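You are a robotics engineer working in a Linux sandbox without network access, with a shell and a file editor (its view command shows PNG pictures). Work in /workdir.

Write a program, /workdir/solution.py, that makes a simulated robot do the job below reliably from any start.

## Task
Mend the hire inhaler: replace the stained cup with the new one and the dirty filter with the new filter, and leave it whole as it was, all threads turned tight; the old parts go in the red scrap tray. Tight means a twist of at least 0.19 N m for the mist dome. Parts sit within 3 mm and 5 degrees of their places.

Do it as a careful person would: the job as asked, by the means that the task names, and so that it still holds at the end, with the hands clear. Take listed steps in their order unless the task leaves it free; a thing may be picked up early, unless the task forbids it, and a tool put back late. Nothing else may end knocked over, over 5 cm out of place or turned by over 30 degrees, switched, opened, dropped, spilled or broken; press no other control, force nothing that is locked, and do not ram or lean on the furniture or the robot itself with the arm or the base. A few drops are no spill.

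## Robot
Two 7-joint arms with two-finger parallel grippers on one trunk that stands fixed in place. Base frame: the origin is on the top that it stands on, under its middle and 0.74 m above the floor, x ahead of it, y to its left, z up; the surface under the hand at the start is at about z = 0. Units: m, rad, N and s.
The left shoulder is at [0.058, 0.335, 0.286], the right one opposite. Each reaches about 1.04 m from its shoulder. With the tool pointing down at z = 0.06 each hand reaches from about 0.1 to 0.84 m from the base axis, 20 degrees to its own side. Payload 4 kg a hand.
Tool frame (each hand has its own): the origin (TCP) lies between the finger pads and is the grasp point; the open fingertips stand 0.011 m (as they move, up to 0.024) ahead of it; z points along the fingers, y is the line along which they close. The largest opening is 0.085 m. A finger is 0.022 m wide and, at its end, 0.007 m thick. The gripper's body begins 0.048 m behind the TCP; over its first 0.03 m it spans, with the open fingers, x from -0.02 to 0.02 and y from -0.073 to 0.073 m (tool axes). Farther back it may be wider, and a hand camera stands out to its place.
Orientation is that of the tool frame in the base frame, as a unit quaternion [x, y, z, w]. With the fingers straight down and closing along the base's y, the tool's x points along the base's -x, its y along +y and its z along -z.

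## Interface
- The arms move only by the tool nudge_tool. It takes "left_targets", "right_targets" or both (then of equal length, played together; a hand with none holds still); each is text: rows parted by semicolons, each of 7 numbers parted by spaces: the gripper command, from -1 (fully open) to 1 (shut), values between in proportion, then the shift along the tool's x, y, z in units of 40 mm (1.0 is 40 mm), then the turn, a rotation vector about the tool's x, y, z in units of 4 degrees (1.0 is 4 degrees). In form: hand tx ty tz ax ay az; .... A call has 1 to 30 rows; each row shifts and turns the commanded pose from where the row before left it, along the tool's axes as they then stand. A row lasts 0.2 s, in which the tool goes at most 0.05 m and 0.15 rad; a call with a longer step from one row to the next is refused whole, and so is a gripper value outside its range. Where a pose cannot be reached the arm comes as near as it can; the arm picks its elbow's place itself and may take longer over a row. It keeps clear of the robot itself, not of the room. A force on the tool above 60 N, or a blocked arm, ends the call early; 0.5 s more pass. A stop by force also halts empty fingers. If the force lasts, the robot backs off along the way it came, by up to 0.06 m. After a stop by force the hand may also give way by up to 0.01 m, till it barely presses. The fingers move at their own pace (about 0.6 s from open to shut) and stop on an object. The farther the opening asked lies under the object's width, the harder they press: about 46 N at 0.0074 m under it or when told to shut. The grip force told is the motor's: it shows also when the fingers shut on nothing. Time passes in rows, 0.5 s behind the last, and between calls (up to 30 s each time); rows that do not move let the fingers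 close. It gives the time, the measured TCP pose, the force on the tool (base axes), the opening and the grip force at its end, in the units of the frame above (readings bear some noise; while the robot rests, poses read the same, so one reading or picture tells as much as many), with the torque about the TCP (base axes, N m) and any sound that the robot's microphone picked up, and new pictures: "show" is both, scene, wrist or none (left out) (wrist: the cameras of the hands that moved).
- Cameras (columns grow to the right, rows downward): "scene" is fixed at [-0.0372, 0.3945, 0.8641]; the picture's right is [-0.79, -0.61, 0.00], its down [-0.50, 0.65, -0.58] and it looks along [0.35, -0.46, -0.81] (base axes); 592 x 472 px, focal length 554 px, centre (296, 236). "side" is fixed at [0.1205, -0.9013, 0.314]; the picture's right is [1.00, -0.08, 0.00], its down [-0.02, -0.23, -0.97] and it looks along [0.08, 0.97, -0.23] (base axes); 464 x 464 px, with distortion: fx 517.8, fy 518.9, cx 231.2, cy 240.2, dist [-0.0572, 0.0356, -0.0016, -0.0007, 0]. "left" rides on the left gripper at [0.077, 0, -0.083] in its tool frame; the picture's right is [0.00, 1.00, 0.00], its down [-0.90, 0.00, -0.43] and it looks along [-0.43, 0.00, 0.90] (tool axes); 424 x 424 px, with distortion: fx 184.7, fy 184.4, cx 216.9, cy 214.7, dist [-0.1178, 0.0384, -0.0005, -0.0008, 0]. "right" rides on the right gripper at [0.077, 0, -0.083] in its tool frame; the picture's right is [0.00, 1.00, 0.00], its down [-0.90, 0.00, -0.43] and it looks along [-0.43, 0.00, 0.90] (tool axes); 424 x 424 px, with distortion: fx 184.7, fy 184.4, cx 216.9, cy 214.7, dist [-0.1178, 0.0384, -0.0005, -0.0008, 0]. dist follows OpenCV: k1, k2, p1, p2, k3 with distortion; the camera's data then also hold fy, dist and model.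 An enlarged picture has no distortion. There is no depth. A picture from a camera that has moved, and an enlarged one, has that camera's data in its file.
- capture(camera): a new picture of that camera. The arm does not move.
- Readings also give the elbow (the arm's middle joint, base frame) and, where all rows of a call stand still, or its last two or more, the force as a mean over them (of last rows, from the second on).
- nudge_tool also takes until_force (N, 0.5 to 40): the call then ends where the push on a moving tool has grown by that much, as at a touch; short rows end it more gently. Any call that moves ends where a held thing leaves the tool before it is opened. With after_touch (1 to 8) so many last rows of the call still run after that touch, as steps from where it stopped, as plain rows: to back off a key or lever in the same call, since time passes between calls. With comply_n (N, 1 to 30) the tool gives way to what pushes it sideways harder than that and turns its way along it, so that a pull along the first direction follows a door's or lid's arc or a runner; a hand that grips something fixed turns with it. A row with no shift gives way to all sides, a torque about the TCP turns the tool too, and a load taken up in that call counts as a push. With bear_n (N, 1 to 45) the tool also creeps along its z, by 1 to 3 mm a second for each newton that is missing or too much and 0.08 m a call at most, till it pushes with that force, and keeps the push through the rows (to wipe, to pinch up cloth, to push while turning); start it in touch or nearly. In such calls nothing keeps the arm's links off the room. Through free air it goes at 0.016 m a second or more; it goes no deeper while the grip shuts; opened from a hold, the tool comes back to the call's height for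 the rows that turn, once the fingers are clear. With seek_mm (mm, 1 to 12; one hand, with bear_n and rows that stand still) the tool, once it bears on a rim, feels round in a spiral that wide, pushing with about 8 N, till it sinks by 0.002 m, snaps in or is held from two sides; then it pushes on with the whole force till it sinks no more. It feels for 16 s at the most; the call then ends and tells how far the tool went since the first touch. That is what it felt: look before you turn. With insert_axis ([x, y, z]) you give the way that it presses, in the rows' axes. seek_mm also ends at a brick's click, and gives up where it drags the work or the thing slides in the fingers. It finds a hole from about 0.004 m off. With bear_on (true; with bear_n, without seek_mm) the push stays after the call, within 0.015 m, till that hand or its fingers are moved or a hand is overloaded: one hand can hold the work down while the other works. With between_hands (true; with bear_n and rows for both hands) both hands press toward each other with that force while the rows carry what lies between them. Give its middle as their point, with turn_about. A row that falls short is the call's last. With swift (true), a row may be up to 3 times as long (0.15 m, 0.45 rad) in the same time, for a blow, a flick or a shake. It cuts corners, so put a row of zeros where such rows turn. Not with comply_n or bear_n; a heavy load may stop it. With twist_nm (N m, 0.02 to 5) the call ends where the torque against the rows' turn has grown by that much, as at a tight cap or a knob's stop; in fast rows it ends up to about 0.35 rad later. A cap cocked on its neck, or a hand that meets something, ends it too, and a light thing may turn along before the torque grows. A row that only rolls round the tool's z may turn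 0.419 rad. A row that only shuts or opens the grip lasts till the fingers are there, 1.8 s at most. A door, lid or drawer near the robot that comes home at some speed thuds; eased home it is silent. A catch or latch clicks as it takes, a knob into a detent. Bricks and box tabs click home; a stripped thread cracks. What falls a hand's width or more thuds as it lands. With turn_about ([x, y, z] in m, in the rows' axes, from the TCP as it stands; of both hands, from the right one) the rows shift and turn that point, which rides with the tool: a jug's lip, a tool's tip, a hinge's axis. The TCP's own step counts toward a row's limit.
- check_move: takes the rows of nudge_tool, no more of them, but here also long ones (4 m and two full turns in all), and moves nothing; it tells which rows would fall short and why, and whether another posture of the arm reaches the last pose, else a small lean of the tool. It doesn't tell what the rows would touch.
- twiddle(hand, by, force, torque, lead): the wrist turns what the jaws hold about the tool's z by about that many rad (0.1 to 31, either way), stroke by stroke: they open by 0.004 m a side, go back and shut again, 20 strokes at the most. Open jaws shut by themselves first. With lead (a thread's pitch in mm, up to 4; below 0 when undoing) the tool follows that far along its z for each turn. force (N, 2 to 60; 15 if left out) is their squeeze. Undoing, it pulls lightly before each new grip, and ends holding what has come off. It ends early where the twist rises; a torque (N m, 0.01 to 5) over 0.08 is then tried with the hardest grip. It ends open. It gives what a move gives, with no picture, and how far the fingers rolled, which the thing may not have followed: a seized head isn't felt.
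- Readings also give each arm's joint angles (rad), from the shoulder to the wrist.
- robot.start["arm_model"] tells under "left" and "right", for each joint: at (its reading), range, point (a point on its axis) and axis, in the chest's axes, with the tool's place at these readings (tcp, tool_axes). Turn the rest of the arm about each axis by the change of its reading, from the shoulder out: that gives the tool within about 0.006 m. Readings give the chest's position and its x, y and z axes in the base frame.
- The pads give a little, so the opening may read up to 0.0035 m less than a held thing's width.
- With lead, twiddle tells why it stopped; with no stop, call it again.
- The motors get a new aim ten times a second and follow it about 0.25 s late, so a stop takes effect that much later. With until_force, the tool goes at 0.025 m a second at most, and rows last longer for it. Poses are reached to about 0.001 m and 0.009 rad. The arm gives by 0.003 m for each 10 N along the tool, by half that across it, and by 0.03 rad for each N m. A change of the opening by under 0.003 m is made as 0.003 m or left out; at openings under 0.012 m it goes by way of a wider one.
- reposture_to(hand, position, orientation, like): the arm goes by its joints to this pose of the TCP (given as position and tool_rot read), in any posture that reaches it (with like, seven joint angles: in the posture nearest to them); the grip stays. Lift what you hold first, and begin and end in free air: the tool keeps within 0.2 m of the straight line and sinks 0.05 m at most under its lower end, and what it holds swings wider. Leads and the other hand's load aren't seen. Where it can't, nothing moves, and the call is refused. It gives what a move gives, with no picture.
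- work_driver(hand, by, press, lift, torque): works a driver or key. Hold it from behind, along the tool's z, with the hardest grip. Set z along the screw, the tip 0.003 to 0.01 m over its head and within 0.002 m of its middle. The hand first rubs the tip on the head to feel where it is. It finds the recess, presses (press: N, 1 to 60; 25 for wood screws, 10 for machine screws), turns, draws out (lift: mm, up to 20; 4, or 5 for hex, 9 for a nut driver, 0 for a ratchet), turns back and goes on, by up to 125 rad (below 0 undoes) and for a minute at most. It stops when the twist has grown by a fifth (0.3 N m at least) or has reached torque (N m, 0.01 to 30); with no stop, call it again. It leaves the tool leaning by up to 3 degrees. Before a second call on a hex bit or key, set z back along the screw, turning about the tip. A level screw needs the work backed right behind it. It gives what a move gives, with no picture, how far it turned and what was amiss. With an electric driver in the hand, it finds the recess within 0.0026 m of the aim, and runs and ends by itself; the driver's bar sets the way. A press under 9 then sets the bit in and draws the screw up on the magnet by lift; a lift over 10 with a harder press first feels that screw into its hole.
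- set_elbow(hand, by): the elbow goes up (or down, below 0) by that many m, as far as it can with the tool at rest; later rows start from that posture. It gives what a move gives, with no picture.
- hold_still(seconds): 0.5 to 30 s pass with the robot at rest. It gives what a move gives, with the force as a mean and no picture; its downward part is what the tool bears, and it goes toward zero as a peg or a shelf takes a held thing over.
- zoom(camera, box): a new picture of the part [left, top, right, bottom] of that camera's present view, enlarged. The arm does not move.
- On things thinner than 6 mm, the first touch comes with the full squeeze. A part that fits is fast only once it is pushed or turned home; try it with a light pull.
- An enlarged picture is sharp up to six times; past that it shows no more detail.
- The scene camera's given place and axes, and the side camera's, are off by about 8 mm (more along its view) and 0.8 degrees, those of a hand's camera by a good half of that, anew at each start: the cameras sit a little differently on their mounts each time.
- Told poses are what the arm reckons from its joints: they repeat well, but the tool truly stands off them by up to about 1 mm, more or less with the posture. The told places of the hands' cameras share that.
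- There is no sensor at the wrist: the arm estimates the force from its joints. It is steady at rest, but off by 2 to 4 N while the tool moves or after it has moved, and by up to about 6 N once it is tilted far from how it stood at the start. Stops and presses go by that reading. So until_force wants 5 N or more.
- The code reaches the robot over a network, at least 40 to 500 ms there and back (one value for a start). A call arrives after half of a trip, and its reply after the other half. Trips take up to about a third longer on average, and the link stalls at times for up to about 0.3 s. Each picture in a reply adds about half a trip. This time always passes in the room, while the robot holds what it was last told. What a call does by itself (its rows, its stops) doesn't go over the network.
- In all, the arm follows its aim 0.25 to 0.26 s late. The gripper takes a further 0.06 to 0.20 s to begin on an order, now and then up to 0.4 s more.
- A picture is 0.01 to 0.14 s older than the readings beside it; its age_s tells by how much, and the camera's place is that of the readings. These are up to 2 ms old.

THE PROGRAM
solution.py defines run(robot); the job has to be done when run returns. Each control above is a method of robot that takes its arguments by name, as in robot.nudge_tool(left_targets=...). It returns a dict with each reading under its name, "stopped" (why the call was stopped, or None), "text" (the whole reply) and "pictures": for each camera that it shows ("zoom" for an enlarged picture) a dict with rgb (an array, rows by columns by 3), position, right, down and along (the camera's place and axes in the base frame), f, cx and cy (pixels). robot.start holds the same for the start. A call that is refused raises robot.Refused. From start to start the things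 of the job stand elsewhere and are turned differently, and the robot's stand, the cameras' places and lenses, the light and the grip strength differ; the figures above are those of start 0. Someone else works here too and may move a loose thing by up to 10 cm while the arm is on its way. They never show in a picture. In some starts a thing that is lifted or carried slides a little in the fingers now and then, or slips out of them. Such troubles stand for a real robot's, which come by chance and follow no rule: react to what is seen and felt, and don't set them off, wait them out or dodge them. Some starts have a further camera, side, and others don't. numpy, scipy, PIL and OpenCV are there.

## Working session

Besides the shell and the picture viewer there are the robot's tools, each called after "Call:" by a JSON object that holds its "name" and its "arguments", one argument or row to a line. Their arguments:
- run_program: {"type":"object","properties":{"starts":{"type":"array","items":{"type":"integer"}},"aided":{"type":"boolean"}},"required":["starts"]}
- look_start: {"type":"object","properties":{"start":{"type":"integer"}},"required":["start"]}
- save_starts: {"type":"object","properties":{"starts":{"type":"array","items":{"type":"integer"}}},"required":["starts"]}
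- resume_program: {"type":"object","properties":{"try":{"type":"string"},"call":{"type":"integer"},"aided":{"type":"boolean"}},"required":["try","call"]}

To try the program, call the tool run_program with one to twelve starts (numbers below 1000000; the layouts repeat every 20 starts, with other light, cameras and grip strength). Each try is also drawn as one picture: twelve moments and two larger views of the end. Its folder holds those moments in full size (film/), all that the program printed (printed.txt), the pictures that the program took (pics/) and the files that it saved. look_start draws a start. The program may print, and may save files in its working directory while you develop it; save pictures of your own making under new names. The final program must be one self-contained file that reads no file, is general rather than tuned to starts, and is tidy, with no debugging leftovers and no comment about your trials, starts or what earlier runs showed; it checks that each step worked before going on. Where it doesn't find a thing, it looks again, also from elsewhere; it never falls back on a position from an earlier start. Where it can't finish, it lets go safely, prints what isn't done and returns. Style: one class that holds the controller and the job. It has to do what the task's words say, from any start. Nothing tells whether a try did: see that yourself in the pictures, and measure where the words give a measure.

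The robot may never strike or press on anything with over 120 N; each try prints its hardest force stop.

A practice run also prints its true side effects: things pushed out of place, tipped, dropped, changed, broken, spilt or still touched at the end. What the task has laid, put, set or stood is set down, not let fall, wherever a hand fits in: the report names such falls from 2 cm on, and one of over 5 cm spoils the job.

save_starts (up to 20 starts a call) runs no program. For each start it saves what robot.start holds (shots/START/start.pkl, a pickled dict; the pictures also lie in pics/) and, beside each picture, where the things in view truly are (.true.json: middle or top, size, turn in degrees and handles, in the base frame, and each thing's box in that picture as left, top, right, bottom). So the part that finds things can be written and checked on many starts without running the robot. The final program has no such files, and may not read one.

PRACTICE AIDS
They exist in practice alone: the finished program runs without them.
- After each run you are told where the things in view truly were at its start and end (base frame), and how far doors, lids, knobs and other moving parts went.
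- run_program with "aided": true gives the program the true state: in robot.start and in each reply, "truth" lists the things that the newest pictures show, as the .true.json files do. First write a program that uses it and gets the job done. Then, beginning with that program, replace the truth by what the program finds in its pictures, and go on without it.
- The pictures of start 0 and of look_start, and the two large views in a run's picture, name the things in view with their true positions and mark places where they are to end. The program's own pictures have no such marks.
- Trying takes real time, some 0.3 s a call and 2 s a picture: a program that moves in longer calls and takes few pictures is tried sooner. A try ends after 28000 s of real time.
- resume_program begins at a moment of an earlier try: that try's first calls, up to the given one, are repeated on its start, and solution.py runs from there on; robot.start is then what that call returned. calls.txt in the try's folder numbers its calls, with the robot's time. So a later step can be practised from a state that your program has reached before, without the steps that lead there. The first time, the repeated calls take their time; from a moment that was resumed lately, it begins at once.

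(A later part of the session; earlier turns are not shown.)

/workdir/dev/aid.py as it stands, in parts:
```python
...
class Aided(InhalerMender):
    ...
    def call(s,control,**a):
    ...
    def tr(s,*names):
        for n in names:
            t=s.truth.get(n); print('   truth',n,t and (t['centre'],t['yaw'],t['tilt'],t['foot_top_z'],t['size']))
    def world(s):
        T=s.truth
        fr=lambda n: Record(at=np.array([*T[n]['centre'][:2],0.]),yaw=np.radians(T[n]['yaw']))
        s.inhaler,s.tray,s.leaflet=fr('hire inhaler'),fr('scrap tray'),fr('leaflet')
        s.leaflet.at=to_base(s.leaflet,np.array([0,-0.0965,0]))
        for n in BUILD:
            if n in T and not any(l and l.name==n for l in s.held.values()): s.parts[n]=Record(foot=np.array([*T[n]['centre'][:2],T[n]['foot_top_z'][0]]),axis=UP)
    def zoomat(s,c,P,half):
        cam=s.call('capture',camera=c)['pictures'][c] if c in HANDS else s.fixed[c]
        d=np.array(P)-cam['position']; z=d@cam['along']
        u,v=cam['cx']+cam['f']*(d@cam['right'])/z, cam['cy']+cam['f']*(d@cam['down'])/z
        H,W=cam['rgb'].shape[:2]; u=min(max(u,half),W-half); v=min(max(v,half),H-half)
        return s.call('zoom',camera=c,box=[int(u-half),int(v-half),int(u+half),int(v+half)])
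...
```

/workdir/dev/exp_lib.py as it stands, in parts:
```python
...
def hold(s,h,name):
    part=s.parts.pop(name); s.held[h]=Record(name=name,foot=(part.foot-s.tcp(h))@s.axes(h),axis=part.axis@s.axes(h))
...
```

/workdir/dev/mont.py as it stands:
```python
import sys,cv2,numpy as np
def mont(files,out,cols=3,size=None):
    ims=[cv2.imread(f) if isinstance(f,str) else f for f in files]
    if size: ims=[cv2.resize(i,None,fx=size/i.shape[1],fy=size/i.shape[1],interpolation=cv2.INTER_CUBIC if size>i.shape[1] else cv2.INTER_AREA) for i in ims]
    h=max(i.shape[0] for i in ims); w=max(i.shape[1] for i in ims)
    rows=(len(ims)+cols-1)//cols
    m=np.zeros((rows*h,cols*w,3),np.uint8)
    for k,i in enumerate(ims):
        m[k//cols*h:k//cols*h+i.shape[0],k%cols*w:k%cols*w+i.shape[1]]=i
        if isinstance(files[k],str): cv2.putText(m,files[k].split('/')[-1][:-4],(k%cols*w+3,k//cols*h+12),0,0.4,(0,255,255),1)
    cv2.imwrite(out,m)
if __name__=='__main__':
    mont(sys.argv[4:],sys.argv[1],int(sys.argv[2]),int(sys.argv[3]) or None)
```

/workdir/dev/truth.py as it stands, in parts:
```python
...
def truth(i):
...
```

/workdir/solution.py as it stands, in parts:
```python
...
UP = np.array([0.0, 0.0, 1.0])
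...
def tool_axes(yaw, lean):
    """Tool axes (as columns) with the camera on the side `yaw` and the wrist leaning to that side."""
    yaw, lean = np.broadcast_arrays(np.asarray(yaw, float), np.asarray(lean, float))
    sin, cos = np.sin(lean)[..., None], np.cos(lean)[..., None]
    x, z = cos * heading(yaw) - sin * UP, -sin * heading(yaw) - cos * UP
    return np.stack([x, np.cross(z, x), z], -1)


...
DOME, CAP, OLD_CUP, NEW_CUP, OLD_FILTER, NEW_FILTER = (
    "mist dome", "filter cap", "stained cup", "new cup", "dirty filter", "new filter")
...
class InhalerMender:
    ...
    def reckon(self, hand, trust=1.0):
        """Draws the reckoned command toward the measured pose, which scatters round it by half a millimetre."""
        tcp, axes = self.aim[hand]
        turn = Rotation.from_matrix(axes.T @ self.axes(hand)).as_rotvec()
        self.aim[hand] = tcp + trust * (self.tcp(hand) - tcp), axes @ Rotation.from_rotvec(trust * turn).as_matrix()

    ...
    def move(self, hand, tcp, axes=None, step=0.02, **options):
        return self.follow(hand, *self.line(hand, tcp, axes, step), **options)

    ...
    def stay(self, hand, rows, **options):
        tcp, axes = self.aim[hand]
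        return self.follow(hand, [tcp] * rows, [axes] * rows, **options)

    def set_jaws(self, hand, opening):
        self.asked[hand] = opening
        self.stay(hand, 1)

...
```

```bash
cd /workdir && cat > dev/pr.sh <<'E'
#!/bin/bash
sed -e 's/q=\[[^]]*\]//' -e 's/T=\[[^]]*\]//' -e "s/: the force on the tool changed by as much as was asked//" -e "s/; the commanded pose is now the measured one//" -e 's/, \[0\.[0-9]*, 0\.[0-9]*, 0\.[0-9]*\])$//' "$@" | cut -c1-${W:-220}
E
dev/pr.sh runs/016_start7/printed.txt | head -90; python3 dev/mont.py /tmp/m.png 5 300 runs/016_start7/pics/*zoom.png
```

```text
OFF 0.004
 nudg t=318.5 l p=[ 0.3441 -0.0302  0.1139] y=-50.1 l=0.3 F=[0.7, 0.3, 0.6]  o=0.034 gf=39.9   
 nudg t=321.4 l p=[ 0.344  -0.0302  0.0924] y=-50.1 l=-0.3 F=[0.0, 0.1, 1.1]  o=0.034 gf=40.0  {'until_force': 6} ["stopped in row 10 (left hand); the commanded pose now lies on the row's line, as far along as the tool g
   truth filter cap ([0.344, -0.031, 0.08], 100.0, 0, [0.064, 0.095]
   truth new filter ([0.342, -0.027, 0.066], -23.0, 0, [0.052, 0.08]
 nudg t=324.9 l p=[ 0.3443 -0.0305  0.0924] y=-50.1 l=-0.2 F=[-0.5, 1.1, 7.1]  o=0.034 gf=39.7  {'bear_n': 8} 
   truth filter cap ([0.344, -0.031, 0.08], 100.0, 0, [0.064, 0.095]
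   truth new filter ([0.342, -0.027, 0.066], -23.0, 0, [0.052, 0.08]
   truth hire inhaler ([0.321, 0.029, 0.037], -75.0, 0, [0.0, 0.074]
 nudg t=328.2 l p=[ 0.3441 -0.0296  0.1099] y=-50.1 l=0.1 F=[1.1, 0.0, -0.4]  o=0.034 gf=40.1  {'until_force': 8} 
OFF 0.0025
 nudg t=329.3 l p=[ 0.3424 -0.0284  0.1108] y=-50.1 l=0.1 F=[1.3, -0.4, -0.1]  o=0.034 gf=39.7   
 nudg t=332.1 l p=[ 0.3419 -0.028   0.0914] y=-50.1 l=0.3 F=[0.1, 0.6, 0.7]  o=0.034 gf=39.7  {'until_force': 6} ["stopped in row 10 (left hand); the commanded pose now lies on the row's line, as far along as the tool go
   truth filter cap ([0.342, -0.028, 0.079], 100.0, 0, [0.063, 0.094]
   truth new filter ([0.342, -0.027, 0.066], -23.0, 0, [0.052, 0.08]
 nudg t=335.6 l p=[ 0.3422 -0.0279  0.0912] y=-50.1 l=0.4 F=[-2.1, 3.2, 9.2]  o=0.034 gf=39.8  {'bear_n': 8} 
   truth filter cap ([0.342, -0.028, 0.078], 100.0, 0, [0.062, 0.094]
   truth new filter ([0.342, -0.027, 0.066], -23.0, 0, [0.052, 0.08]
   truth hire inhaler ([0.321, 0.029, 0.037], -75.0, 0, [0.0, 0.074]
 nudg t=339.1 l p=[ 0.3434 -0.0295  0.1104] y=-50.1 l=-0.1 F=[0.7, 0.0, -0.8]  o=0.034 gf=39.2  {'until_force': 8} 
OFF 0.001
 nudg t=340.2 l p=[ 0.3417 -0.0283  0.1113] y=-50.1 l=-0.6 F=[1.3, 0.2, -0.7]  o=0.034 gf=40.5   
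 nudg t=342.9 l p=[ 0.342  -0.0278  0.0913] y=-50.1 l=-0.5 F=[1.1, -0.2, -1.1]  o=0.034 gf=39.9  {'until_force': 6} ["stopped in row 10 (left hand); the commanded pose now lies on the row's line, as far along as the tool
   truth filter cap ([0.342, -0.028, 0.079], 100.0, 0, [0.063, 0.094]
   truth new filter ([0.342, -0.027, 0.066], -23.0, 0, [0.052, 0.08]
 nudg t=345.1 l p=[ 0.3422 -0.028   0.0912] y=-50.1 l=0.1 F=[0.1, 0.7, 0.6]  o=0.034 gf=39.9   
 nudg t=346.1 l p=[ 0.3422 -0.0278  0.091 ] y=-50.1 l=0.1 F=[-0.5, 1.3, 2.6]  o=0.034 gf=39.6   
 nudg t=347.1 l p=[ 0.3421 -0.0277  0.0908] y=-50.1 l=0.3 F=[-1.2, 1.9, 6.7]  o=0.034 gf=40.0   
 nudg t=348.2 l p=[ 0.3418 -0.0276  0.0861] y=-50.1 l=0.3 F=[-0.4, 2.1, 0.8]  o=0.034 gf=39.9   
 nudg t=349.2 l p=[ 0.3419 -0.0274  0.0847] y=-50.1 l=0.1 F=[-1.3, 2.7, 1.6]  o=0.034 gf=39.3   
 nudg t=350.3 l p=[ 0.3419 -0.0275  0.0846] y=-50.1 l=0.1 F=[-1.5, 4.5, 5.2]  o=0.034 gf=39.9   
 nudg t=351.3 l p=[ 0.3419 -0.0274  0.0846] y=-50.1 l=0.1 F=[-2.3, 4.0, 7.0]  o=0.034 gf=39.8   
 nudg t=352.4 l p=[ 0.342  -0.0274  0.0845] y=-50.1 l=0.1 F=[-3.1, 4.9, 11.4]  o=0.034 gf=39.9   
 nudg t=353.4 l p=[ 0.3419 -0.0274  0.0845] y=-50.1 l=-0.1 F=[-2.1, 4.3, 12.8]  o=0.034 gf=40.2   
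 nudg t=354.5 l p=[ 0.3419 -0.0274  0.0845] y=-50.1 l=-0.1 F=[-2.7, 5.4, 16.6]  o=0.034 gf=39.3   
 nudg t=355.6 l p=[ 0.3419 -0.0275  0.0844] y=-50.1 l=-0.1 F=[-3.2, 5.9, 18.8]  o=0.034 gf=39.2   
 nudg t=356.6 l p=[ 0.3419 -0.0275  0.0843] y=-50.1 l=-0.1 F=[-3.8, 6.8, 22.9]  o=0.034 gf=39.2   
 nudg t=357.6 l p=[ 0.3413 -0.0271  0.0835] y=-50.1 l=0.0 F=[-4.4, 7.7, 23.8]  o=0.034 gf=39.4   ['heard: snap']
 nudg t=358.7 l p=[ 0.3413 -0.0271  0.0834] y=-50.1 l=0.0 F=[-5.2, 8.9, 28.3]  o=0.034 gf=39.9   
 nudg t=359.8 l p=[ 0.3415 -0.0271  0.0828] y=-50.1 l=-0.1 F=[-5.1, 9.4, 30.0]  o=0.034 gf=39.2   
 nudg t=360.8 l p=[ 0.342  -0.0279  0.081 ] y=-50.1 l=-0.1 F=[-3.3, 8.6, 28.1]  o=0.034 gf=39.5   
 nudg t=361.9 l p=[ 0.3421 -0.028   0.0805] y=-50.1 l=-0.3 F=[-4.1, 8.9, 31.0]  o=0.034 gf=39.3   
 nudg t=362.9 l p=[ 0.3422 -0.0279  0.0795] y=-50.1 l=-0.5 F=[-4.3, 9.4, 31.4]  o=0.034 gf=39.2   
 nudg t=364.0 l p=[ 0.3427 -0.0283  0.0779] y=-50.1 l=-0.5 F=[-4.5, 8.6, 29.5]  o=0.034 gf=39.3   
 nudg t=365.0 l p=[ 0.3427 -0.0283  0.0779] y=-50.1 l=-0.5 F=[-4.0, 9.2, 32.3]  o=0.034 gf=39.4   
   truth filter cap ([0.341, -0.027, 0.071], 100.0, 0, [0.055, 0.086]
   truth new filter ([0.342, -0.027, 0.066], -23.0, 0, [0.052, 0.08]
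   truth hire inhaler ([0.321, 0.029, 0.037], -75.0, 0, [0.0, 0.074]
 nudg t=367.1 l p=[ 0.3428 -0.0284  0.0781] y=-50.1 l=-0.2 F=[-0.3, 2.5, 2.8]  o=0.034 gf=39.1   ['heard: pop']
 nudg t=368.4 l p=[ 0.3424 -0.0286  0.0768] y=-50.1 l=-0.2 F=[0.6, 1.0, 0.7]  o=0.0476 gf=0.0   ['heard: snap']
 nudg t=369.6 l p=[ 0.3428 -0.0283  0.1179] y=-50.1 l=-0.3 F=[0.3, 0.6, -1.4]  o=0.0476 gf=0.0   
   truth filter cap ([0.342, -0.027, 0.071], 100.0, 0, [0.055, 0.086]
   truth hire inhaler ([0.321, 0.029, 0.037], -75.0, 0, [0.0, 0.074]
PLAN new cup (np.float64(0.00554282630719308), 'right', np.float64(0.0), np.float64(1.0471975511965976), np.float64(1.0471975511965976))
 nudg t=378.3 l p=[0.4199 0.5037 0.3399] y=25.7 l=-0.2 F=[1.0, 0.1, -1.1]  o=0.0476 gf=0.0   
 nudg t=385.5 r p=[0.3217 0.2108 0.2943] y=60.1 l=-0.1 F=[-0.1, 2.2, 0.4]  o=0.0504 gf=0.0   
 nudg t=387.9 r p=[0.3229 0.2112 0.0875] y=60.0 l=0.1 F=[0.8, 1.1, 0.7]  o=0.0504 gf=0.1   
   truth new cup ([0.322, 0.211, 0.019], 177.0, 0, [0.0, 0.038]
 nudg t=390.4 r p=[0.3214 0.2106 0.0879] y=60.1 l=-0.0 F=[1.1, 1.4, 0.8]  o=0.0504 gf=0.1   
 nudg t=391.8 r p=[0.3217 0.211  0.047 ] y=60.0 l=0.1 F=[0.5, 0.9, 3.5]  o=0.0504 gf=0.1   
 nudg t=392.9 r p=[0.3217 0.211  0.0478] y=60.0 l=0.0 F=[0.2, 0.8, 3.6]  o=0.0504 gf=0.2   
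 nudg t=394.6 r p=[0.3217 0.2109 0.0476] y=60.0 l=-0.0 F=[0.0, 1.3, 2.7]  o=0.0357 gf=19.7   
 nudg t=396.5 r p=[0.3217 0.211  0.0884] y=60.0 l=-0.0 F=[1.3, 0.6, 0.4]  o=0.0357 gf=18.9   
 nudg t=399.7 r p=[0.3143 0.0737 0.1339] y=60.0 l=-0.1 F=[0.3, 0.2, 0.6]  o=0.0357 gf=19.1   
   truth new cup ([0.315, 0.074, 0.106], 177.0, 0, [0.087, 0.125]
[0.3142 0.0738 0.052 ] [0.3142 0.0738 0.0995]
OFF 0.004
 nudg t=401.8 r p=[0.316  0.0765 0.1266] y=60.0 l=-0.1 F=[-0.6, 0.3, 1.2]  o=0.0357 gf=19.0   
 nudg t=403.7 r p=[0.3159 0.0764 0.1195] y=60.0 l=0.1 F=[-0.7, -0.6, 2.5]  o=0.0357 gf=18.8  {'until_force': 6} ["stopped in row 5 (right hand); the commanded pose now lies on the row's line, as far along as the tool got
   truth new cup ([0.316, 0.076, 0.091], 177.0, 0, [0.072, 0.11]
   truth hire inhaler ([0.321, 0.029, 0.037], -75.0, 0, [0.0, 0.074]
 nudg t=406.1 r p=[0.316  0.0778 0.1275] y=60.0 l=0.0 F=[1.0, 0.5, -0.6]  o=0.0357 gf=19.3   
OFF 0.003
 nudg t=407.1 r p=[0.315  0.077  0.1275] y=60.0 l=0.0 F=[1.2, 1.3, -0.1]  o=0.0357 gf=18.8   
 nudg t=408.9 r p=[0.3153 0.0769 0.1198] y=60.0 l=0.2 F=[-1.1, 0.6, 2.2]  o=0.0357 gf=19.0  {'until_force': 6} ["stopped in row 5 (right hand); the commanded pose now lies on the row's line, as far along as the tool got"
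   truth new cup ([0.316, 0.077, 0.091], 177.0, 0, [0.072, 0.111]
   truth hire inhaler ([0.321, 0.029, 0.037], -75.0, 0, [0.0, 0.074]
 nudg t=411.2 r p=[0.3164 0.0762 0.1277] y=60.0 l=-0.4 F=[0.9, 0.3, 0.4]  o=0.0357 gf=18.8   
OFF 0.002
 nudg t=412.3 r p=[0.3156 0.0756 0.1274] y=60.0 l=-0.5 F=[1.0, 0.7, 0.3]  o=0.0357 gf=19.1   
 nudg t=414.4 r p=[0.3147 0.0747 0.1162] y=60.0 l=-0.5 F=[1.7, 1.1, 0.2]  o=0.0357 gf=18.7  {'until_force': 6} ["stopped in row 6 (right hand); the commanded pose now lies on the row's line, as far along as the tool got"
   truth new cup ([0.315, 0.075, 0.087], 177.0, 1, [0.068, 0.107]
   truth hire inhaler ([0.321, 0.029, 0.037], -75.0, 0, [0.0, 0.074]
 nudg t=416.9 r p=[0.316  0.076  0.1278] y=60.0 l=0.5 F=[1.0, -0.3, -1.3]  o=0.0357 gf=19.0   
 nudg t=417.9 r p=[0.3148 0.0744 0.1275] y=60.0 l=0.5 F=[0.9, 1.2, -0.6]  o=0.0357 gf=18.8   
 nudg t=421.1 r p=[0.3141 0.0747 0.0999] y=60.0 l=0.1 F=[0.9, 0.7, 2.2]  o=0.0357 gf=18.3  {'until_force': 6} ["stopped in row 10 (right hand); the commanded pose now lies on the row's line, as far along as the tool got"
 nudg t=422.3 r p=[0.3141 0.0747 0.0998] y=60.0 l=0.1 F=[1.0, 0.6, 1.7]  o=0.0497 gf=0.0   
 nudg t=423.6 r p=[0.3141 0.0741 0.1401] y=60.0 l=0.1 F=[1.0, 1.4, -0.9]  o=0.0497 gf=0.0   
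   truth new cup ([0.314, 0.074, 0.071], 176.0, 0, [0.052, 0.09]
   truth hire inhaler ([0.321, 0.029, 0.037], -75.0, 0, [0.0, 0.074]
```

View /tmp/m.png

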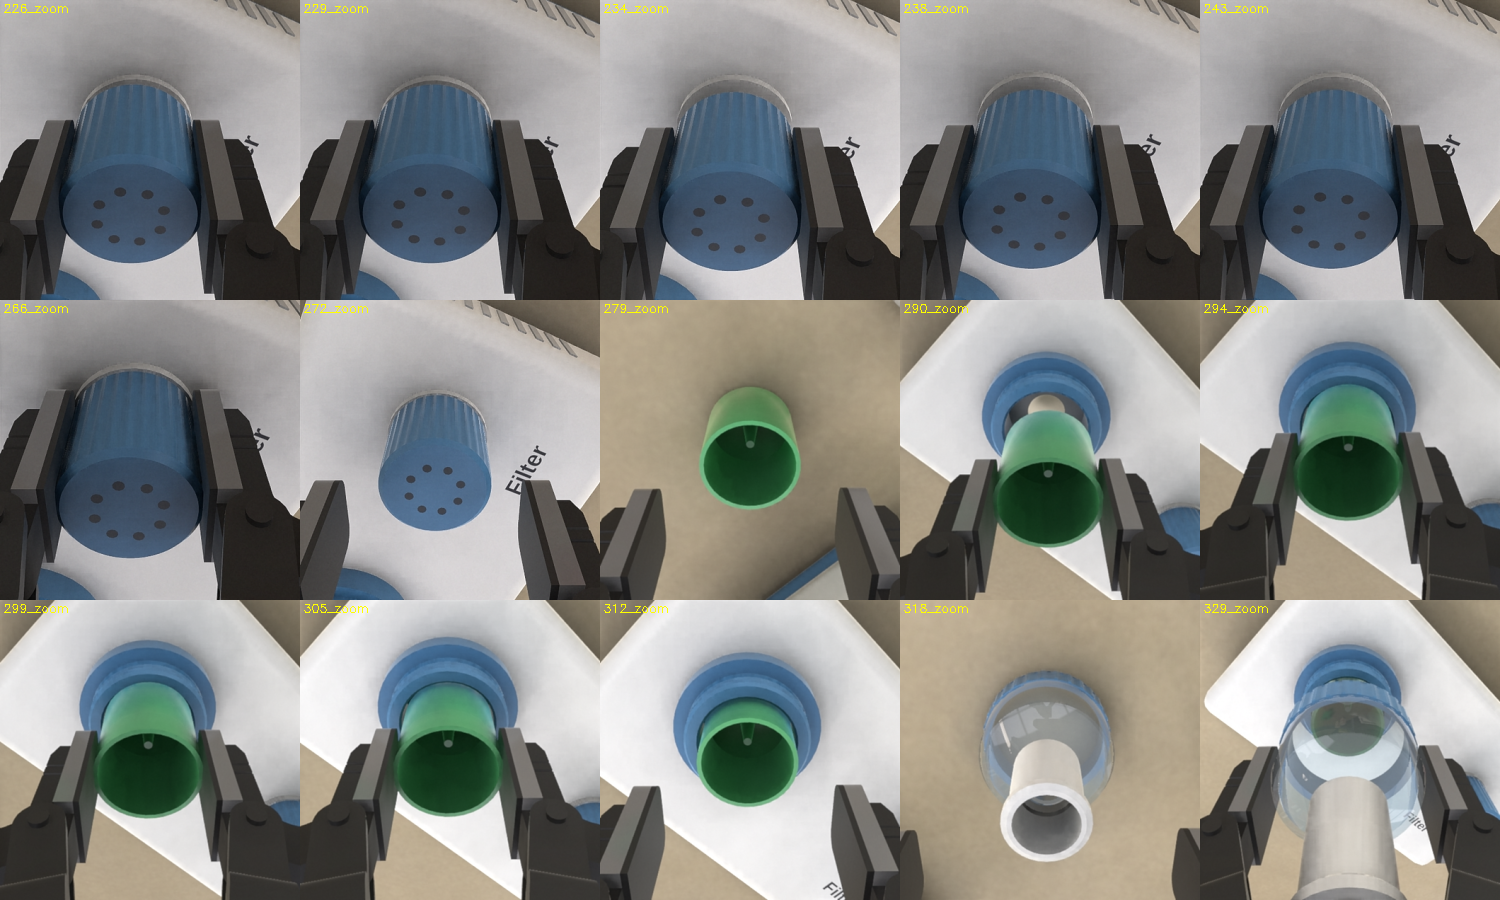

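```bash
cd /workdir && tail -2 runs/016_start7/calls.txt; cat > dev/exp2.py <<'E'
def run(robot):
    s=Aided(robot)
    s.fixed={c:s.call('capture',camera=c)['pictures'][c] for c in ('scene','side')}
    s.asked['left']=0.048; s.asked['right']=0.0
    s.call('capture',camera='right')
    s.world(); h='right'; hold(s,h,DOME)
    W=np.array([0.3142,0.0738,0.062]); R=tool_axes(np.radians(60),0.); p=np.array([0.3142,0.0738,0.1017])
    for off in (0.004,0.003,0.002,0.001,0.0):
        print('OFF',off)
        q=p+off*R[:,0]
        s.move(h,q+0.02*UP,R,0.004,until_force=6); s.move(h,q,R,0.002,until_force=6); s.tr(DOME)
        s.stay(h,5,bear_n=6); s.reckon(h); s.zoomat('side',W+0.02*UP,35); s.tr(DOME,'hire inhaler')
        if off: s.move(h,q+0.02*UP,R,0.003,until_force=8)
    for k in range(3):
        r=s.call('twiddle',hand=h,by=14,force=30,lead=3,torque=0.32)
        s.zoomat('side',W+0.02*UP,35); s.zoomat(h,W+0.02*UP,70); s.tr(DOME,'hire inhaler','mouthpiece'); print(s.truth[DOME])
E
cat src/*.py dev/aid.py dev/exp_lib.py dev/exp2.py > solution.py
```

```text
291 443.4 s zoom
292 444.8 s nudge_tool
```

Call:
{"name": "resume_program", "arguments": {
  "try": "016_start7",
  "call": 292,
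  "aided": true
}}

```text
start 7: the program ran to its end; ended at 556 s after 39 calls; force stops 0; side effects: none; picture: runs/017_start7/film.png
truly, at the start (base frame, m): new cup middle [0.322, 0.211, 0.019], turned 177.0 degrees; new filter middle [0.219, 0.026, 0.014], turned -50.0 degrees; mist dome middle [0.314, 0.074, 0.09], turned -75.0 degrees; mouthpiece middle [0.314, 0.074, 0.126], turned -75.0 degrees; filter cap middle [0.341, -0.028, 0.071], turned -75.0 degrees; stained cup middle [0.314, 0.074, 0.071], turned -75.0 degrees; red scrap tray top [0.37, -0.248, 0.004], turned -98.0 degrees; scrap tray middle [0.37, -0.248, 0.014], turned -98.0 degrees; wash bottle middle [0.697, -0.338, 0.105], turned -100.0 degrees; leaflet middle [0.55, 0.07, 0.133], turned -71.0 degrees; sea salt spray box middle [0.49, 0.503, 0.075], turned -79.0 degrees; sea salt spray box middle [0.463, 0.584, 0.075], turned -72.0 degrees; hire inhaler middle [0.32, 0.029, 0.037], turned -75.0 degrees
truly, at the end (base frame, m): new cup middle [0.316, 0.076, 0.071], turned 158.0 degrees; new filter middle [0.322, -0.029, 0.066], turned -37.0 degrees; mist dome middle [0.316, 0.075, 0.09], turned 80.0 degrees; mouthpiece middle [0.316, 0.075, 0.126], turned 80.0 degrees; filter cap middle [0.322, -0.03, 0.071], turned 88.0 degrees; stained cup middle [0.373, -0.223, 0.023], turned -85.0 degrees; dirty filter middle [0.366, -0.278, 0.018], turned -45.0 degrees; red scrap tray top [0.37, -0.248, 0.004], turned -98.0 degrees; hire inhaler middle [0.314, 0.03, 0.037], turned -87.0 degrees; leaflet middle [0.55, 0.07, 0.133], turned -71.0 degrees; sea salt spray box middle [0.49, 0.503, 0.075], turned -79.0 degrees; sea salt spray box middle [0.463, 0.584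, 0.075], turned -72.0 degrees; scrap tray middle [0.37, -0.248, 0.014], turned -98.0 degrees
g t=482.0 r p=[0.3151 0.0753 0.1077] y=60.3 l=-0.1 F=[-1.3, 0.7, 5.4] T=[-0.03, 0.19, 0.19] o=0.0557 gf=40.0 q=[1.1, 0.6, 0.2, 1.7, -0.1, 0.8, 0.2] {'bear_n': 6} 
   truth mist dome ([0.315, 0.075, 0.095], -75.0, 0, [0.067, 0.123], [0.057, 0.057, 0.056])
   truth hire inhaler ([0.322, 0.031, 0.037], -75.0, 0, [0.0, 0.074], [0.21, 0.13, 0.074])
 twid t=527.0 r p=[0.3155 0.0756 0.1037] y=-74.0 l=-0.1 F=[1.5, -0.1, 1.3] T=[0.22, 0.27, 0.19] o=0.0692 gf=0.0 q=[1.4, 0.7, 0.6, 1.7, -0.5, 0.9, -1.9] {'by': 14, 'force': 30, 'lead': 3, 'torque': 0.32} ['fingers rolled: 9.285', 'strokes: 5', 'stopped: the twist at the wrist rose to the torque asked for']
   truth mist dome ([0.316, 0.076, 0.09], 91.0, 0, [0.062, 0.118], [0.057, 0.057, 0.056])
   truth hire inhaler ([0.322, 0.031, 0.037], -76.0, 0, [0.0, 0.074], [0.21, 0.13, 0.074])
   truth mouthpiece ([0.316, 0.076, 0.126], 91.0, 0, [0.106, 0.146], [0.029, 0.029, 0.04])
{'name': 'mist dome', 'centre': [0.316, 0.076, 0.09], 'size': [0.057, 0.057, 0.056], 'yaw': 91.0, 'tilt': 0, 'foot_top_z': [0.062, 0.118]}
 twid t=540.7 r p=[0.3156 0.0759 0.1039] y=-78.1 l=-0.1 F=[-0.1, 0.7, 1.1] T=[0.08, -0.01, 0.11] o=0.0692 gf=0.0 q=[1.4, 0.7, 0.6, 1.7, -0.5, 0.9, -2.0] {'by': 14, 'force': 30, 'lead': 3, 'torque': 0.32} ['fingers rolled: 0.035', 'strokes: 2', 'stopped: the twist at the wrist rose to the torque asked for']
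   truth mist dome ([0.316, 0.076, 0.09], 85.0, 0, [0.062, 0.118], [0.057, 0.057, 0.056])
   truth hire inhaler ([0.318, 0.031, 0.037], -82.0, 0, [0.0, 0.074], [0.21, 0.13, 0.074])
   truth mouthpiece ([0.316, 0.076, 0.126], 85.0, 0, [0.106, 0.146], [0.029, 0.029, 0.04])
{'name': 'mist dome', 'centre': [0.316, 0.076, 0.09], 'size': [0.057, 0.057, 0.056], 'yaw': 85.0, 'tilt': 0, 'foot_top_z': [0.062, 0.118]}
 twid t=554.4 r p=[0.3159 0.0754 0.104 ] y=-82.7 l=-0.2 F=[0.5, 1.3, 1.9] T=[-0.12, 0.07, 0.23] o=0.0692 gf=0.1 q=[1.4, 0.7, 0.6, 1.7, -0.5, 0.9, -2.0] {'by': 14, 'force': 30, 'lead': 3, 'torque': 0.32} ['fingers rolled: 0.017', 'strokes: 2', 'stopped: the twist at the wrist rose to the torque asked for']
   truth mist dome ([0.316, 0.075, 0.09], 80.0, 0, [0.062, 0.118], [0.057, 0.057, 0.056])
   truth hire inhaler ([0.314, 0.03, 0.037], -87.0, 0, [0.0, 0.074], [0.21, 0.13, 0.074])
   truth mouthpiece ([0.316, 0.075, 0.126], 80.0, 0, [0.106, 0.146], [0.029, 0.029, 0.04])
{'name': 'mist dome', 'centre': [0.316, 0.075, 0.09], 'size': [0.057, 0.057, 0.056], 'yaw': 80.0, 'tilt': 0, 'foot_top_z': [0.062, 0.118]}
```

```bash
cd /workdir && W=150 dev/pr.sh runs/017_start7/printed.txt | head -40; python3 dev/mont.py /tmp/m.png 6 250 runs/017_start7/pics/*zoom.png
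```

```text
OFF 0.004
 nudg t=448.1 r p=[0.3164 0.0769 0.121 ] y=59.8 l=-0.3 F=[0.0, 0.7, 2.1]  o=0.0557 gf=39.4  {'until_force': 6} 
 nudg t=450.2 r p=[0.3156 0.0764 0.1137] y=59.8 l=-0.1 F=[1.0, 0.6, 2.0]  o=0.0557 gf=39.5  {'until_force': 6} ["stopped in row 7 (right hand); the co
   truth mist dome ([0.316, 0.076, 0.102], -76.0, 0, [0.073, 0.13]
 nudg t=452.1 r p=[0.3156 0.0764 0.1133] y=59.7 l=0.4 F=[0.2, -1.5, 7.0]  o=0.0557 gf=39.7  {'bear_n': 6} 
   truth mist dome ([0.316, 0.076, 0.101], -76.0, 1, [0.073, 0.13]
   truth hire inhaler ([0.321, 0.029, 0.037], -75.0, 0, [0.0, 0.074]
 nudg t=454.1 r p=[0.3168 0.078  0.1201] y=59.8 l=-0.2 F=[1.0, -0.3, -1.3]  o=0.0557 gf=39.7  {'until_force': 8} 
OFF 0.003
 nudg t=455.2 r p=[0.3155 0.0767 0.1202] y=60.3 l=-0.5 F=[0.3, 0.4, 1.2]  o=0.0557 gf=39.6  {'until_force': 6} 
 nudg t=457.3 r p=[0.3157 0.0772 0.114 ] y=60.3 l=-0.4 F=[0.4, 0.6, 1.9]  o=0.0557 gf=39.5  {'until_force': 6} ["stopped in row 6 (right hand); the co
   truth mist dome ([0.316, 0.077, 0.102], -76.0, 0, [0.074, 0.13]
 nudg t=459.1 r p=[0.3158 0.0774 0.114 ] y=60.3 l=-0.2 F=[-0.3, 0.4, 5.7]  o=0.0557 gf=39.6  {'bear_n': 6} 
   truth mist dome ([0.316, 0.077, 0.102], -76.0, 0, [0.074, 0.13]
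   truth hire inhaler ([0.321, 0.029, 0.037], -75.0, 0, [0.0, 0.074]
 nudg t=461.1 r p=[0.316  0.0759 0.1195] y=59.7 l=-0.4 F=[0.0, 0.2, 1.0]  o=0.0557 gf=39.1  {'until_force': 8} 
OFF 0.002
 nudg t=462.3 r p=[0.3154 0.0752 0.1204] y=59.7 l=0.2 F=[0.3, 0.0, -0.8]  o=0.0557 gf=39.7  {'until_force': 6} 
 nudg t=464.7 r p=[0.3131 0.075  0.1074] y=59.7 l=0.5 F=[-3.0, 0.7, -1.2]  o=0.0557 gf=39.2  {'until_force': 6} ["stopped in row 8 (right hand); the c
   truth mist dome ([0.313, 0.075, 0.095], -76.0, 0, [0.067, 0.123]
 nudg t=466.5 r p=[0.3131 0.0749 0.1073] y=59.7 l=0.4 F=[-4.0, -0.2, 6.0]  o=0.0557 gf=40.1  {'bear_n': 6} 
   truth mist dome ([0.313, 0.075, 0.095], -76.0, 0, [0.067, 0.123]
   truth hire inhaler ([0.32, 0.03, 0.037], -75.0, 0, [0.0, 0.074]
 nudg t=468.7 r p=[0.3144 0.0752 0.1074] y=60.3 l=0.1 F=[-1.4, 0.3, 1.0]  o=0.0557 gf=39.8  {'until_force': 8} ["stopped in row 4 (right hand); the co
OFF 0.001
 nudg t=470.4 r p=[0.316  0.0748 0.1218] y=60.1 l=-0.5 F=[-0.4, 0.7, -0.1]  o=0.0557 gf=39.2  {'until_force': 6} 
 nudg t=473.3 r p=[0.3148 0.0756 0.1077] y=60.3 l=-0.1 F=[1.0, -0.1, 2.0]  o=0.0557 gf=39.9  {'until_force': 6} ["stopped in row 10 (right hand); the 
   truth mist dome ([0.315, 0.076, 0.095], -75.0, 0, [0.067, 0.123]
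 nudg t=475.2 r p=[0.3148 0.0756 0.1077] y=59.7 l=-0.2 F=[-0.4, 1.5, 5.3]  o=0.0557 gf=38.9  {'bear_n': 6} 
   truth mist dome ([0.315, 0.076, 0.095], -76.0, 0, [0.067, 0.123]
   truth hire inhaler ([0.322, 0.031, 0.037], -75.0, 0, [0.0, 0.074]
 nudg t=477.2 r p=[0.3148 0.0756 0.1077] y=59.7 l=-0.1 F=[-0.7, 0.6, 2.1]  o=0.0557 gf=39.0  {'until_force': 8} ["stopped in row 3 (right hand); the c
OFF 0.0
 nudg t=478.4 r p=[0.315  0.0753 0.1077] y=59.7 l=-0.1 F=[-0.4, 0.2, 2.3]  o=0.0557 gf=39.4  {'until_force': 6} ["stopped in row 2 (right hand); the c
 nudg t=480.1 r p=[0.3149 0.0752 0.1077] y=60.3 l=-0.2 F=[0.5, 0.9, 1.4]  o=0.0557 gf=39.1  {'until_force': 6} ["stopped in row 4 (right hand); the co
   truth mist dome ([0.315, 0.075, 0.095], -75.0, 0, [0.067, 0.123]
 nudg t=482.0 r p=[0.3151 0.0753 0.1077] y=60.3 l=-0.1 F=[-1.3, 0.7, 5.4]  o=0.0557 gf=40.0  {'bear_n': 6} 
   truth mist dome ([0.315, 0.075, 0.095], -75.0, 0, [0.067, 0.123]
   truth hire inhaler ([0.322, 0.031, 0.037], -75.0, 0, [0.0, 0.074]
 twid t=527.0 r p=[0.3155 0.0756 0.1037] y=-74.0 l=-0.1 F=[1.5, -0.1, 1.3]  o=0.0692 gf=0.0  {'by': 14, 'force': 30, 'lead': 3, 'torque': 0.32} ['fing
```

View /tmp/m.png

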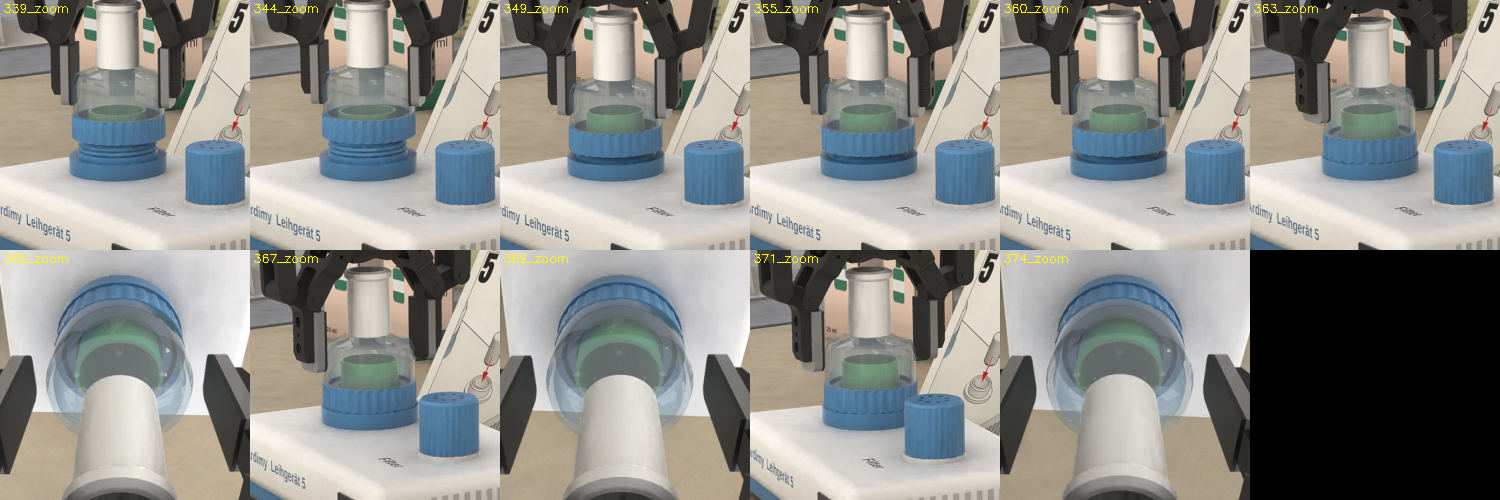

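```bash
cd /workdir && cat runs/017_start7/pics/365_zoom.json | head -c 900; cat > dev/exp2.py <<'E'
def run(robot):
    s=Aided(robot)
    s.fixed={c:s.call('capture',camera=c)['pictures'][c] for c in ('side',)}
    s.asked['left']=0.048; s.asked['right']=0.0
    c=s.call('capture',camera='right')['pictures']['right']; print({k:v for k,v in c.items() if k!='rgb'})
    h='right'
    W=np.array([0.3142,0.0738,0.062]); R=tool_axes(np.radians(60),0.); p=np.array([0.3142,0.0738,0.1017])
    s.move(h,p+0.016*UP,R,0.01); s.move(h,p,R,0.002,until_force=8); s.stay(h,5,bear_n=6); s.reckon(h)
    r=s.call('twiddle',hand=h,by=14,force=30,lead=3); s.reckon(h); print({k:v for k,v in r.items() if k not in('text','truth') and not k.startswith(('left','right','chest'))})
    def st():
        s.call('capture',camera='side'); print('   dome',s.truth[DOME]['yaw'],s.truth[DOME]['foot_top_z'],'inh',s.truth['hire inhaler']['yaw'],s.truth['hire inhaler']['centre'])
    st()
    s.set_jaws(h,0); s.stay(h,6,bear_n=20); s.reckon(h)
    def turn(d,n=2,**k):
        s.call('nudge_tool',right_targets=';'.join([f'1 0 0 0 0 0 {d/4/n}']*n+['1 0 0 0 0 0 0']*3),**k)
    for k in range(10):
        turn(2,bear_n=20); st()
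    for k in range(10):
        turn(-2,bear_n=20); st()
    s.call('set_elbow',hand=h,by=0.3)
E
cat src/*.py dev/aid.py dev/exp_lib.py dev/exp2.py > solution.py
```

```text
{"position": [0.3358, 0.0018, 0.1866], "right": [-0.9609, -0.2769, 0.0014], "down": [-0.2497, 0.8688, 0.4275], "along": [-0.1197, 0.4105, -0.904], "f": 531.2, "cx": 211.3, "cy": 109.0, "age_s": 0.021}
```

Call:
{"name": "resume_program", "arguments": {
  "try": "016_start7",
  "call": 292,
  "aided": true
}}

```text
start 7: the program ran to its end; ended at 558 s after 50 calls; force stops 0; side effects: hi dome is still touched; picture: runs/018_start7/film.png
truly, at the start (base frame, m): new cup middle [0.322, 0.211, 0.019], turned 177.0 degrees; new filter middle [0.219, 0.026, 0.014], turned -50.0 degrees; mist dome middle [0.314, 0.074, 0.09], turned -75.0 degrees; mouthpiece middle [0.314, 0.074, 0.126], turned -75.0 degrees; filter cap middle [0.341, -0.028, 0.071], turned -75.0 degrees; stained cup middle [0.314, 0.074, 0.071], turned -75.0 degrees; red scrap tray top [0.37, -0.248, 0.004], turned -98.0 degrees; scrap tray middle [0.37, -0.248, 0.014], turned -98.0 degrees; wash bottle middle [0.697, -0.338, 0.105], turned -100.0 degrees; leaflet middle [0.55, 0.07, 0.133], turned -71.0 degrees; sea salt spray box middle [0.49, 0.503, 0.075], turned -79.0 degrees; sea salt spray box middle [0.463, 0.584, 0.075], turned -72.0 degrees; hire inhaler middle [0.32, 0.029, 0.037], turned -75.0 degrees
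truly, at the end (base frame, m): new cup middle [0.314, 0.075, 0.071], turned 139.0 degrees; mist dome middle [0.313, 0.075, 0.09], turned 84.0 degrees; mouthpiece middle [0.313, 0.075, 0.126], turned 84.0 degrees; filter cap middle [0.273, -0.022, 0.071], turned 63.0 degrees; stained cup middle [0.373, -0.223, 0.023], turned -85.0 degrees; dirty filter middle [0.366, -0.278, 0.018], turned -45.0 degrees; red scrap tray top [0.37, -0.248, 0.004], turned -98.0 degrees; hire inhaler middle [0.292, 0.035, 0.037], turned -112.0 degrees; leaflet middle [0.55, 0.07, 0.133], turned -71.0 degrees; sea salt spray box middle [0.49, 0.503, 0.075], turned -79.0 degrees; sea salt spray box middle [0.463, 0.584, 0.075], turned -72.0 degrees; scrap tray middle [0.37, -0.248, 0.014], turned -98.0 degrees
7] T=[-0.14, 0.14, 0.16] o=0.0568 gf=39.9 q=[1.3, 0.7, 0.5, 1.7, -0.4, 0.9, -1.6] {'bear_n': 20} 
   dome 65.0 [0.062, 0.118] inh -112.0 [0.292, 0.035, 0.037]
 nudg t=537.1 r p=[0.3139 0.0744 0.0987] y=-52.7 l=-0.2 F=[-3.8, -3.1, 19.9] T=[-0.16, 0.21, 0.06] o=0.0568 gf=39.2 q=[1.3, 0.7, 0.5, 1.7, -0.4, 0.9, -1.6] {'bear_n': 20} 
   dome 67.0 [0.062, 0.118] inh -112.0 [0.292, 0.035, 0.037]
 nudg t=539.5 r p=[0.3139 0.0744 0.0987] y=-50.6 l=-0.3 F=[-3.8, -2.1, 20.2] T=[-0.21, 0.28, 0.01] o=0.0568 gf=39.9 q=[1.3, 0.7, 0.5, 1.7, -0.4, 0.9, -1.6] {'bear_n': 20} 
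   dome 69.0 [0.062, 0.118] inh -112.0 [0.292, 0.035, 0.037]
 nudg t=541.8 r p=[0.3139 0.0744 0.0987] y=-48.7 l=-0.3 F=[-2.7, -3.1, 19.7] T=[-0.05, 0.54, -0.12] o=0.0568 gf=40.1 q=[1.3, 0.7, 0.4, 1.7, -0.4, 0.9, -1.5] {'bear_n': 20} 
   dome 71.0 [0.062, 0.118] inh -112.0 [0.292, 0.035, 0.037]
 nudg t=544.2 r p=[0.3139 0.0745 0.0987] y=-46.7 l=-0.3 F=[-2.9, -3.7, 20.5] T=[-0.14, 0.43, -0.17] o=0.0568 gf=39.8 q=[1.3, 0.7, 0.4, 1.7, -0.3, 0.9, -1.5] {'bear_n': 20} 
   dome 73.0 [0.062, 0.118] inh -112.0 [0.292, 0.035, 0.037]
 nudg t=546.6 r p=[0.314  0.0745 0.0987] y=-44.7 l=-0.2 F=[-3.3, -4.1, 19.6] T=[-0.14, 0.27, -0.17] o=0.0568 gf=39.5 q=[1.3, 0.7, 0.4, 1.7, -0.3, 0.8, -1.5] {'bear_n': 20} 
   dome 75.0 [0.062, 0.118] inh -112.0 [0.292, 0.035, 0.037]
 nudg t=549.0 r p=[0.314  0.0745 0.0988] y=-42.3 l=-0.3 F=[-4.7, -4.2, 20.5] T=[-0.18, 0.08, -0.14] o=0.0568 gf=39.7 q=[1.3, 0.7, 0.4, 1.7, -0.3, 0.8, -1.5] {'bear_n': 20} 
   dome 77.0 [0.062, 0.118] inh -112.0 [0.292, 0.035, 0.037]
 nudg t=551.4 r p=[0.314  0.0746 0.0988] y=-40.4 l=-0.4 F=[-3.7, -4.4, 19.8] T=[-0.16, 0.23, -0.02] o=0.0568 gf=39.6 q=[1.3, 0.7, 0.4, 1.7, -0.3, 0.8, -1.4] {'bear_n': 20} 
   dome 79.0 [0.062, 0.118] inh -112.0 [0.292, 0.035, 0.037]
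 nudg t=553.7 r p=[0.3141 0.0746 0.0988] y=-38.4 l=-0.4 F=[-5.1, -4.1, 19.4] T=[-0.22, 0.02, -0.08] o=0.0568 gf=40.0 q=[1.3, 0.7, 0.4, 1.7, -0.3, 0.8, -1.4] {'bear_n': 20} 
   dome 81.0 [0.062, 0.118] inh -112.0 [0.292, 0.035, 0.037]
 nudg t=556.1 r p=[0.3141 0.0746 0.0988] y=-36.1 l=-0.4 F=[-3.9, -4.8, 21.4] T=[-0.29, 0.19, -0.06] o=0.0568 gf=40.2 q=[1.3, 0.7, 0.4, 1.7, -0.3, 0.8, -1.4] {'bear_n': 20} 
   dome 83.0 [0.062, 0.118] inh -112.0 [0.292, 0.035, 0.037]
 set_ t=558.2 r p=[0.3141 0.0746 0.0988] y=-35.9 l=-0.3 F=[-4.1, -4.6, 20.5] T=[-0.27, 0.16, 0.07] o=0.0568 gf=39.9 q=[1.1, 0.6, 0.2, 1.7, -0.1, 0.8, -1.5] {'by': 0.3} ['right hand out of reach, approached as far as the arm can: row 1']
```

```bash
cd /workdir && sed -e 's/q=\[[^]]*\]//' runs/018_start7/printed.txt | cut -c1-700 | head -42
```

```text
{'position': array([0.3531, 0.1401, 0.217 ]), 'right': array([ 0.8685, -0.4957, -0.0018]), 'down': array([-0.446 , -0.7832,  0.4331]), 'along': array([-0.2162, -0.3753, -0.9013]), 'f': 184.7, 'cx': 216.9, 'cy': 214.7, 'fy': 184.4, 'dist': array([-0.1178,  0.0384, -0.0005, -0.0008,  0.    ]), 'model': 'radial', 'age_s': 0.031}
 nudg t=447.1 r p=[0.3143 0.0739 0.1174] y=59.8 l=0.0 F=[1.2, 0.9, 1.2] T=[0.07, 0.24, 0.14] o=0.0557 gf=39.4   
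 nudg t=449.7 r p=[0.3139 0.0741 0.1068] y=59.8 l=0.0 F=[-0.6, -0.1, 3.0] T=[0.29, -0.19, 0.0] o=0.0557 gf=39.9  {'until_force': 8} ["stopped in row 8 (right hand): the force on the tool changed by as much as was asked; the commanded pose now lies on the row's line, as far along as the tool got"]
 nudg t=451.5 r p=[0.3139 0.0741 0.1067] y=59.7 l=0.0 F=[-1.0, -0.6, 5.5] T=[0.27, -0.21, -0.04] o=0.0557 gf=39.6  {'bear_n': 6} 
 twid t=504.4 r p=[0.3141 0.0745 0.1034] y=-36.0 l=-0.5 F=[-0.1, 0.4, 1.1] T=[0.01, 0.03, 0.03] o=0.0692 gf=0.1  {'by': 14, 'force': 30, 'lead': 3} ['fingers rolled: 10.036', 'strokes: 6', 'stopped: it turns too hard, or the strokes slip, at about 1.14 N m']
{'stopped': 'it turns too hard, or the strokes slip, at about 1.14 N m', 't': 504.4, 'fingers rolled': 10.036, 'strokes': 6, 'pictures': {}}
   dome 69.0 [0.062, 0.118] inh -112.0 [0.292, 0.035, 0.037]
 nudg t=506.9 r p=[0.3141 0.0745 0.1034] y=-36.0 l=-0.5 F=[0.0, 0.1, 1.2] T=[0.04, 0.06, 0.03] o=0.0552 gf=40.1   
 nudg t=508.9 r p=[0.3141 0.0745 0.1034] y=-36.0 l=-0.5 F=[-3.0, -4.8, 18.9] T=[-0.13, 0.16, 0.03] o=0.0552 gf=39.8  {'bear_n': 20} 
 nudg t=510.8 r p=[0.3141 0.0745 0.1034] y=-37.2 l=-0.5 F=[-3.3, -5.3, 19.1] T=[-0.06, 0.04, 0.47] o=0.0552 gf=40.0  {'bear_n': 20} 
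   dome 68.0 [0.062, 0.118] inh -112.0 [0.292, 0.035, 0.037]
 nudg t=513.1 r p=[0.3141 0.0745 0.1034] y=-39.3 l=-0.5 F=[-2.0, -4.8, 19.3] T=[-0.14, 0.21, 0.53] o=0.0552 gf=39.5  {'bear_n': 20} 
   dome 66.0 [0.062, 0.118] inh -112.0 [0.292, 0.035, 0.037]
 nudg t=515.5 r p=[0.3141 0.0745 0.1033] y=-39.6 l=-0.4 F=[-2.0, -6.1, 20.8] T=[-0.08, 0.2, 1.4] o=0.0552 gf=39.9  {'bear_n': 20} 
   dome 65.0 [0.062, 0.118] inh -112.0 [0.292, 0.035, 0.037]
 nudg t=517.9 r p=[0.314  0.0745 0.103 ] y=-41.0 l=-0.5 F=[-1.8, -5.9, 19.8] T=[-0.08, 0.15, 1.63] o=0.0552 gf=39.4  {'bear_n': 20} 
   dome 65.0 [0.062, 0.118] inh -112.0 [0.292, 0.035, 0.037]
 nudg t=520.4 r p=[0.3139 0.0741 0.1023] y=-43.4 l=-0.4 F=[-0.9, -6.0, 21.4] T=[0.04, 0.35, 1.33] o=0.0559 gf=40.0  {'bear_n': 20} 
   dome 65.0 [0.062, 0.118] inh -112.0 [0.292, 0.035, 0.037]
 nudg t=522.8 r p=[0.3139 0.0742 0.1016] y=-45.5 l=-0.3 F=[-1.4, -6.1, 20.3] T=[0.16, 0.26, 1.28] o=0.0564 gf=40.0  {'bear_n': 20} 
   dome 65.0 [0.062, 0.118] inh -112.0 [0.292, 0.035, 0.037]
 nudg t=525.2 r p=[0.314  0.0744 0.1009] y=-47.6 l=-0.2 F=[-1.6, -6.2, 19.2] T=[0.2, 0.17, 1.32] o=0.0564 gf=39.3  {'bear_n': 20} 
   dome 65.0 [0.062, 0.118] inh -112.0 [0.292, 0.035, 0.037]
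 nudg t=527.5 r p=[0.3139 0.0743 0.1001] y=-50.1 l=-0.4 F=[-3.5, -4.7, 20.0] T=[0.02, 0.07, 1.23] o=0.0568 gf=40.0  {'bear_n': 20} 
   dome 65.0 [0.062, 0.118] inh -112.0 [0.292, 0.035, 0.037]
 nudg t=529.9 r p=[0.3138 0.0743 0.0993] y=-52.5 l=-0.5 F=[-2.4, -5.2, 19.6] T=[-0.08, 0.1, 1.11] o=0.0568 gf=40.2  {'bear_n': 20} 
   dome 65.0 [0.062, 0.118] inh -112.0 [0.292, 0.035, 0.037]
 nudg t=532.3 r p=[0.3138 0.0743 0.0987] y=-54.3 l=-0.2 F=[-3.1, -5.5, 21.6] T=[-0.03, 0.15, 1.12] o=0.0568 gf=39.8  {'bear_n': 20} 
   dome 65.0 [0.062, 0.118] inh -112.0 [0.292, 0.035, 0.037]
 nudg t=534.7 r p=[0.3138 0.0744 0.0987] y=-54.3 l=-0.4 F=[-4.0, -4.3, 21.7] T=[-0.14, 0.14, 0.16] o=0.0568 gf=39.9  {'bear_n': 20} 
   dome 65.0 [0.062, 0.118] inh -112.0 [0.292, 0.035, 0.037]
 nudg t=537.1 r p=[0.3139 0.0744 0.0987] y=-52.7 l=-0.2 F=[-3.8, -3.1, 19.9] T=[-0.16, 0.21, 0.06] o=0.0568 gf=39.2  {'bear_n': 20} 
   dome 67.0 [0.062, 0.118] inh -112.0 [0.292, 0.035, 0.037]
 nudg t=539.5 r p=[0.3139 0.0744 0.0987] y=-50.6 l=-0.3 F=[-3.8, -2.1, 20.2] T=[-0.21, 0.28, 0.01] o=0.0568 gf=39.9  {'bear_n': 20} 
   dome 69.0 [0.062, 0.118] inh -112.0 [0.292, 0.035, 0.037]
 nudg t=541.8 r p=[0.3139 0.0744 0.0987] y=-48.7 l=-0.3 F=[-2.7, -3.1, 19.7] T=[-0.05, 0.54, -0.12] o=0.0568 gf=40.1  {'bear_n': 20} 
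   dome 71.0 [0.062, 0.118] inh -112.0 [0.292, 0.035, 0.037]
 nudg t=544.2 r p=[0.3139 0.0745 0.0987] y=-46.7 l=-0.3 F=[-2.9, -3.7, 20.5] T=[-0.14, 0.43, -0.17] o=0.0568 gf=39.8  {'bear_n': 20} 
   dome 73.0 [0.062, 0.118] inh -112.0 [0.292, 0.035, 0.037]
 nudg t=546.6 r p=[0.314  0.0745 0.0987] y=-44.7 l=-0.2 F=[-3.3, -4.1, 19.6] T=[-0.14, 0.27, -0.17] o=0.0568 gf=39.5  {'bear_n': 20} 
   dome 75.0 [0.062, 0.118] inh -112.0 [0.292, 0.035, 0.037]
 nudg t=549.0 r p=[0.314  0.0745 0.0988] y=-42.3 l=-0.3 F=[-4.7, -4.2, 20.5] T=[-0.18, 0.08, -0.14] o=0.0568 gf=39.7  {'bear_n': 20} 
```

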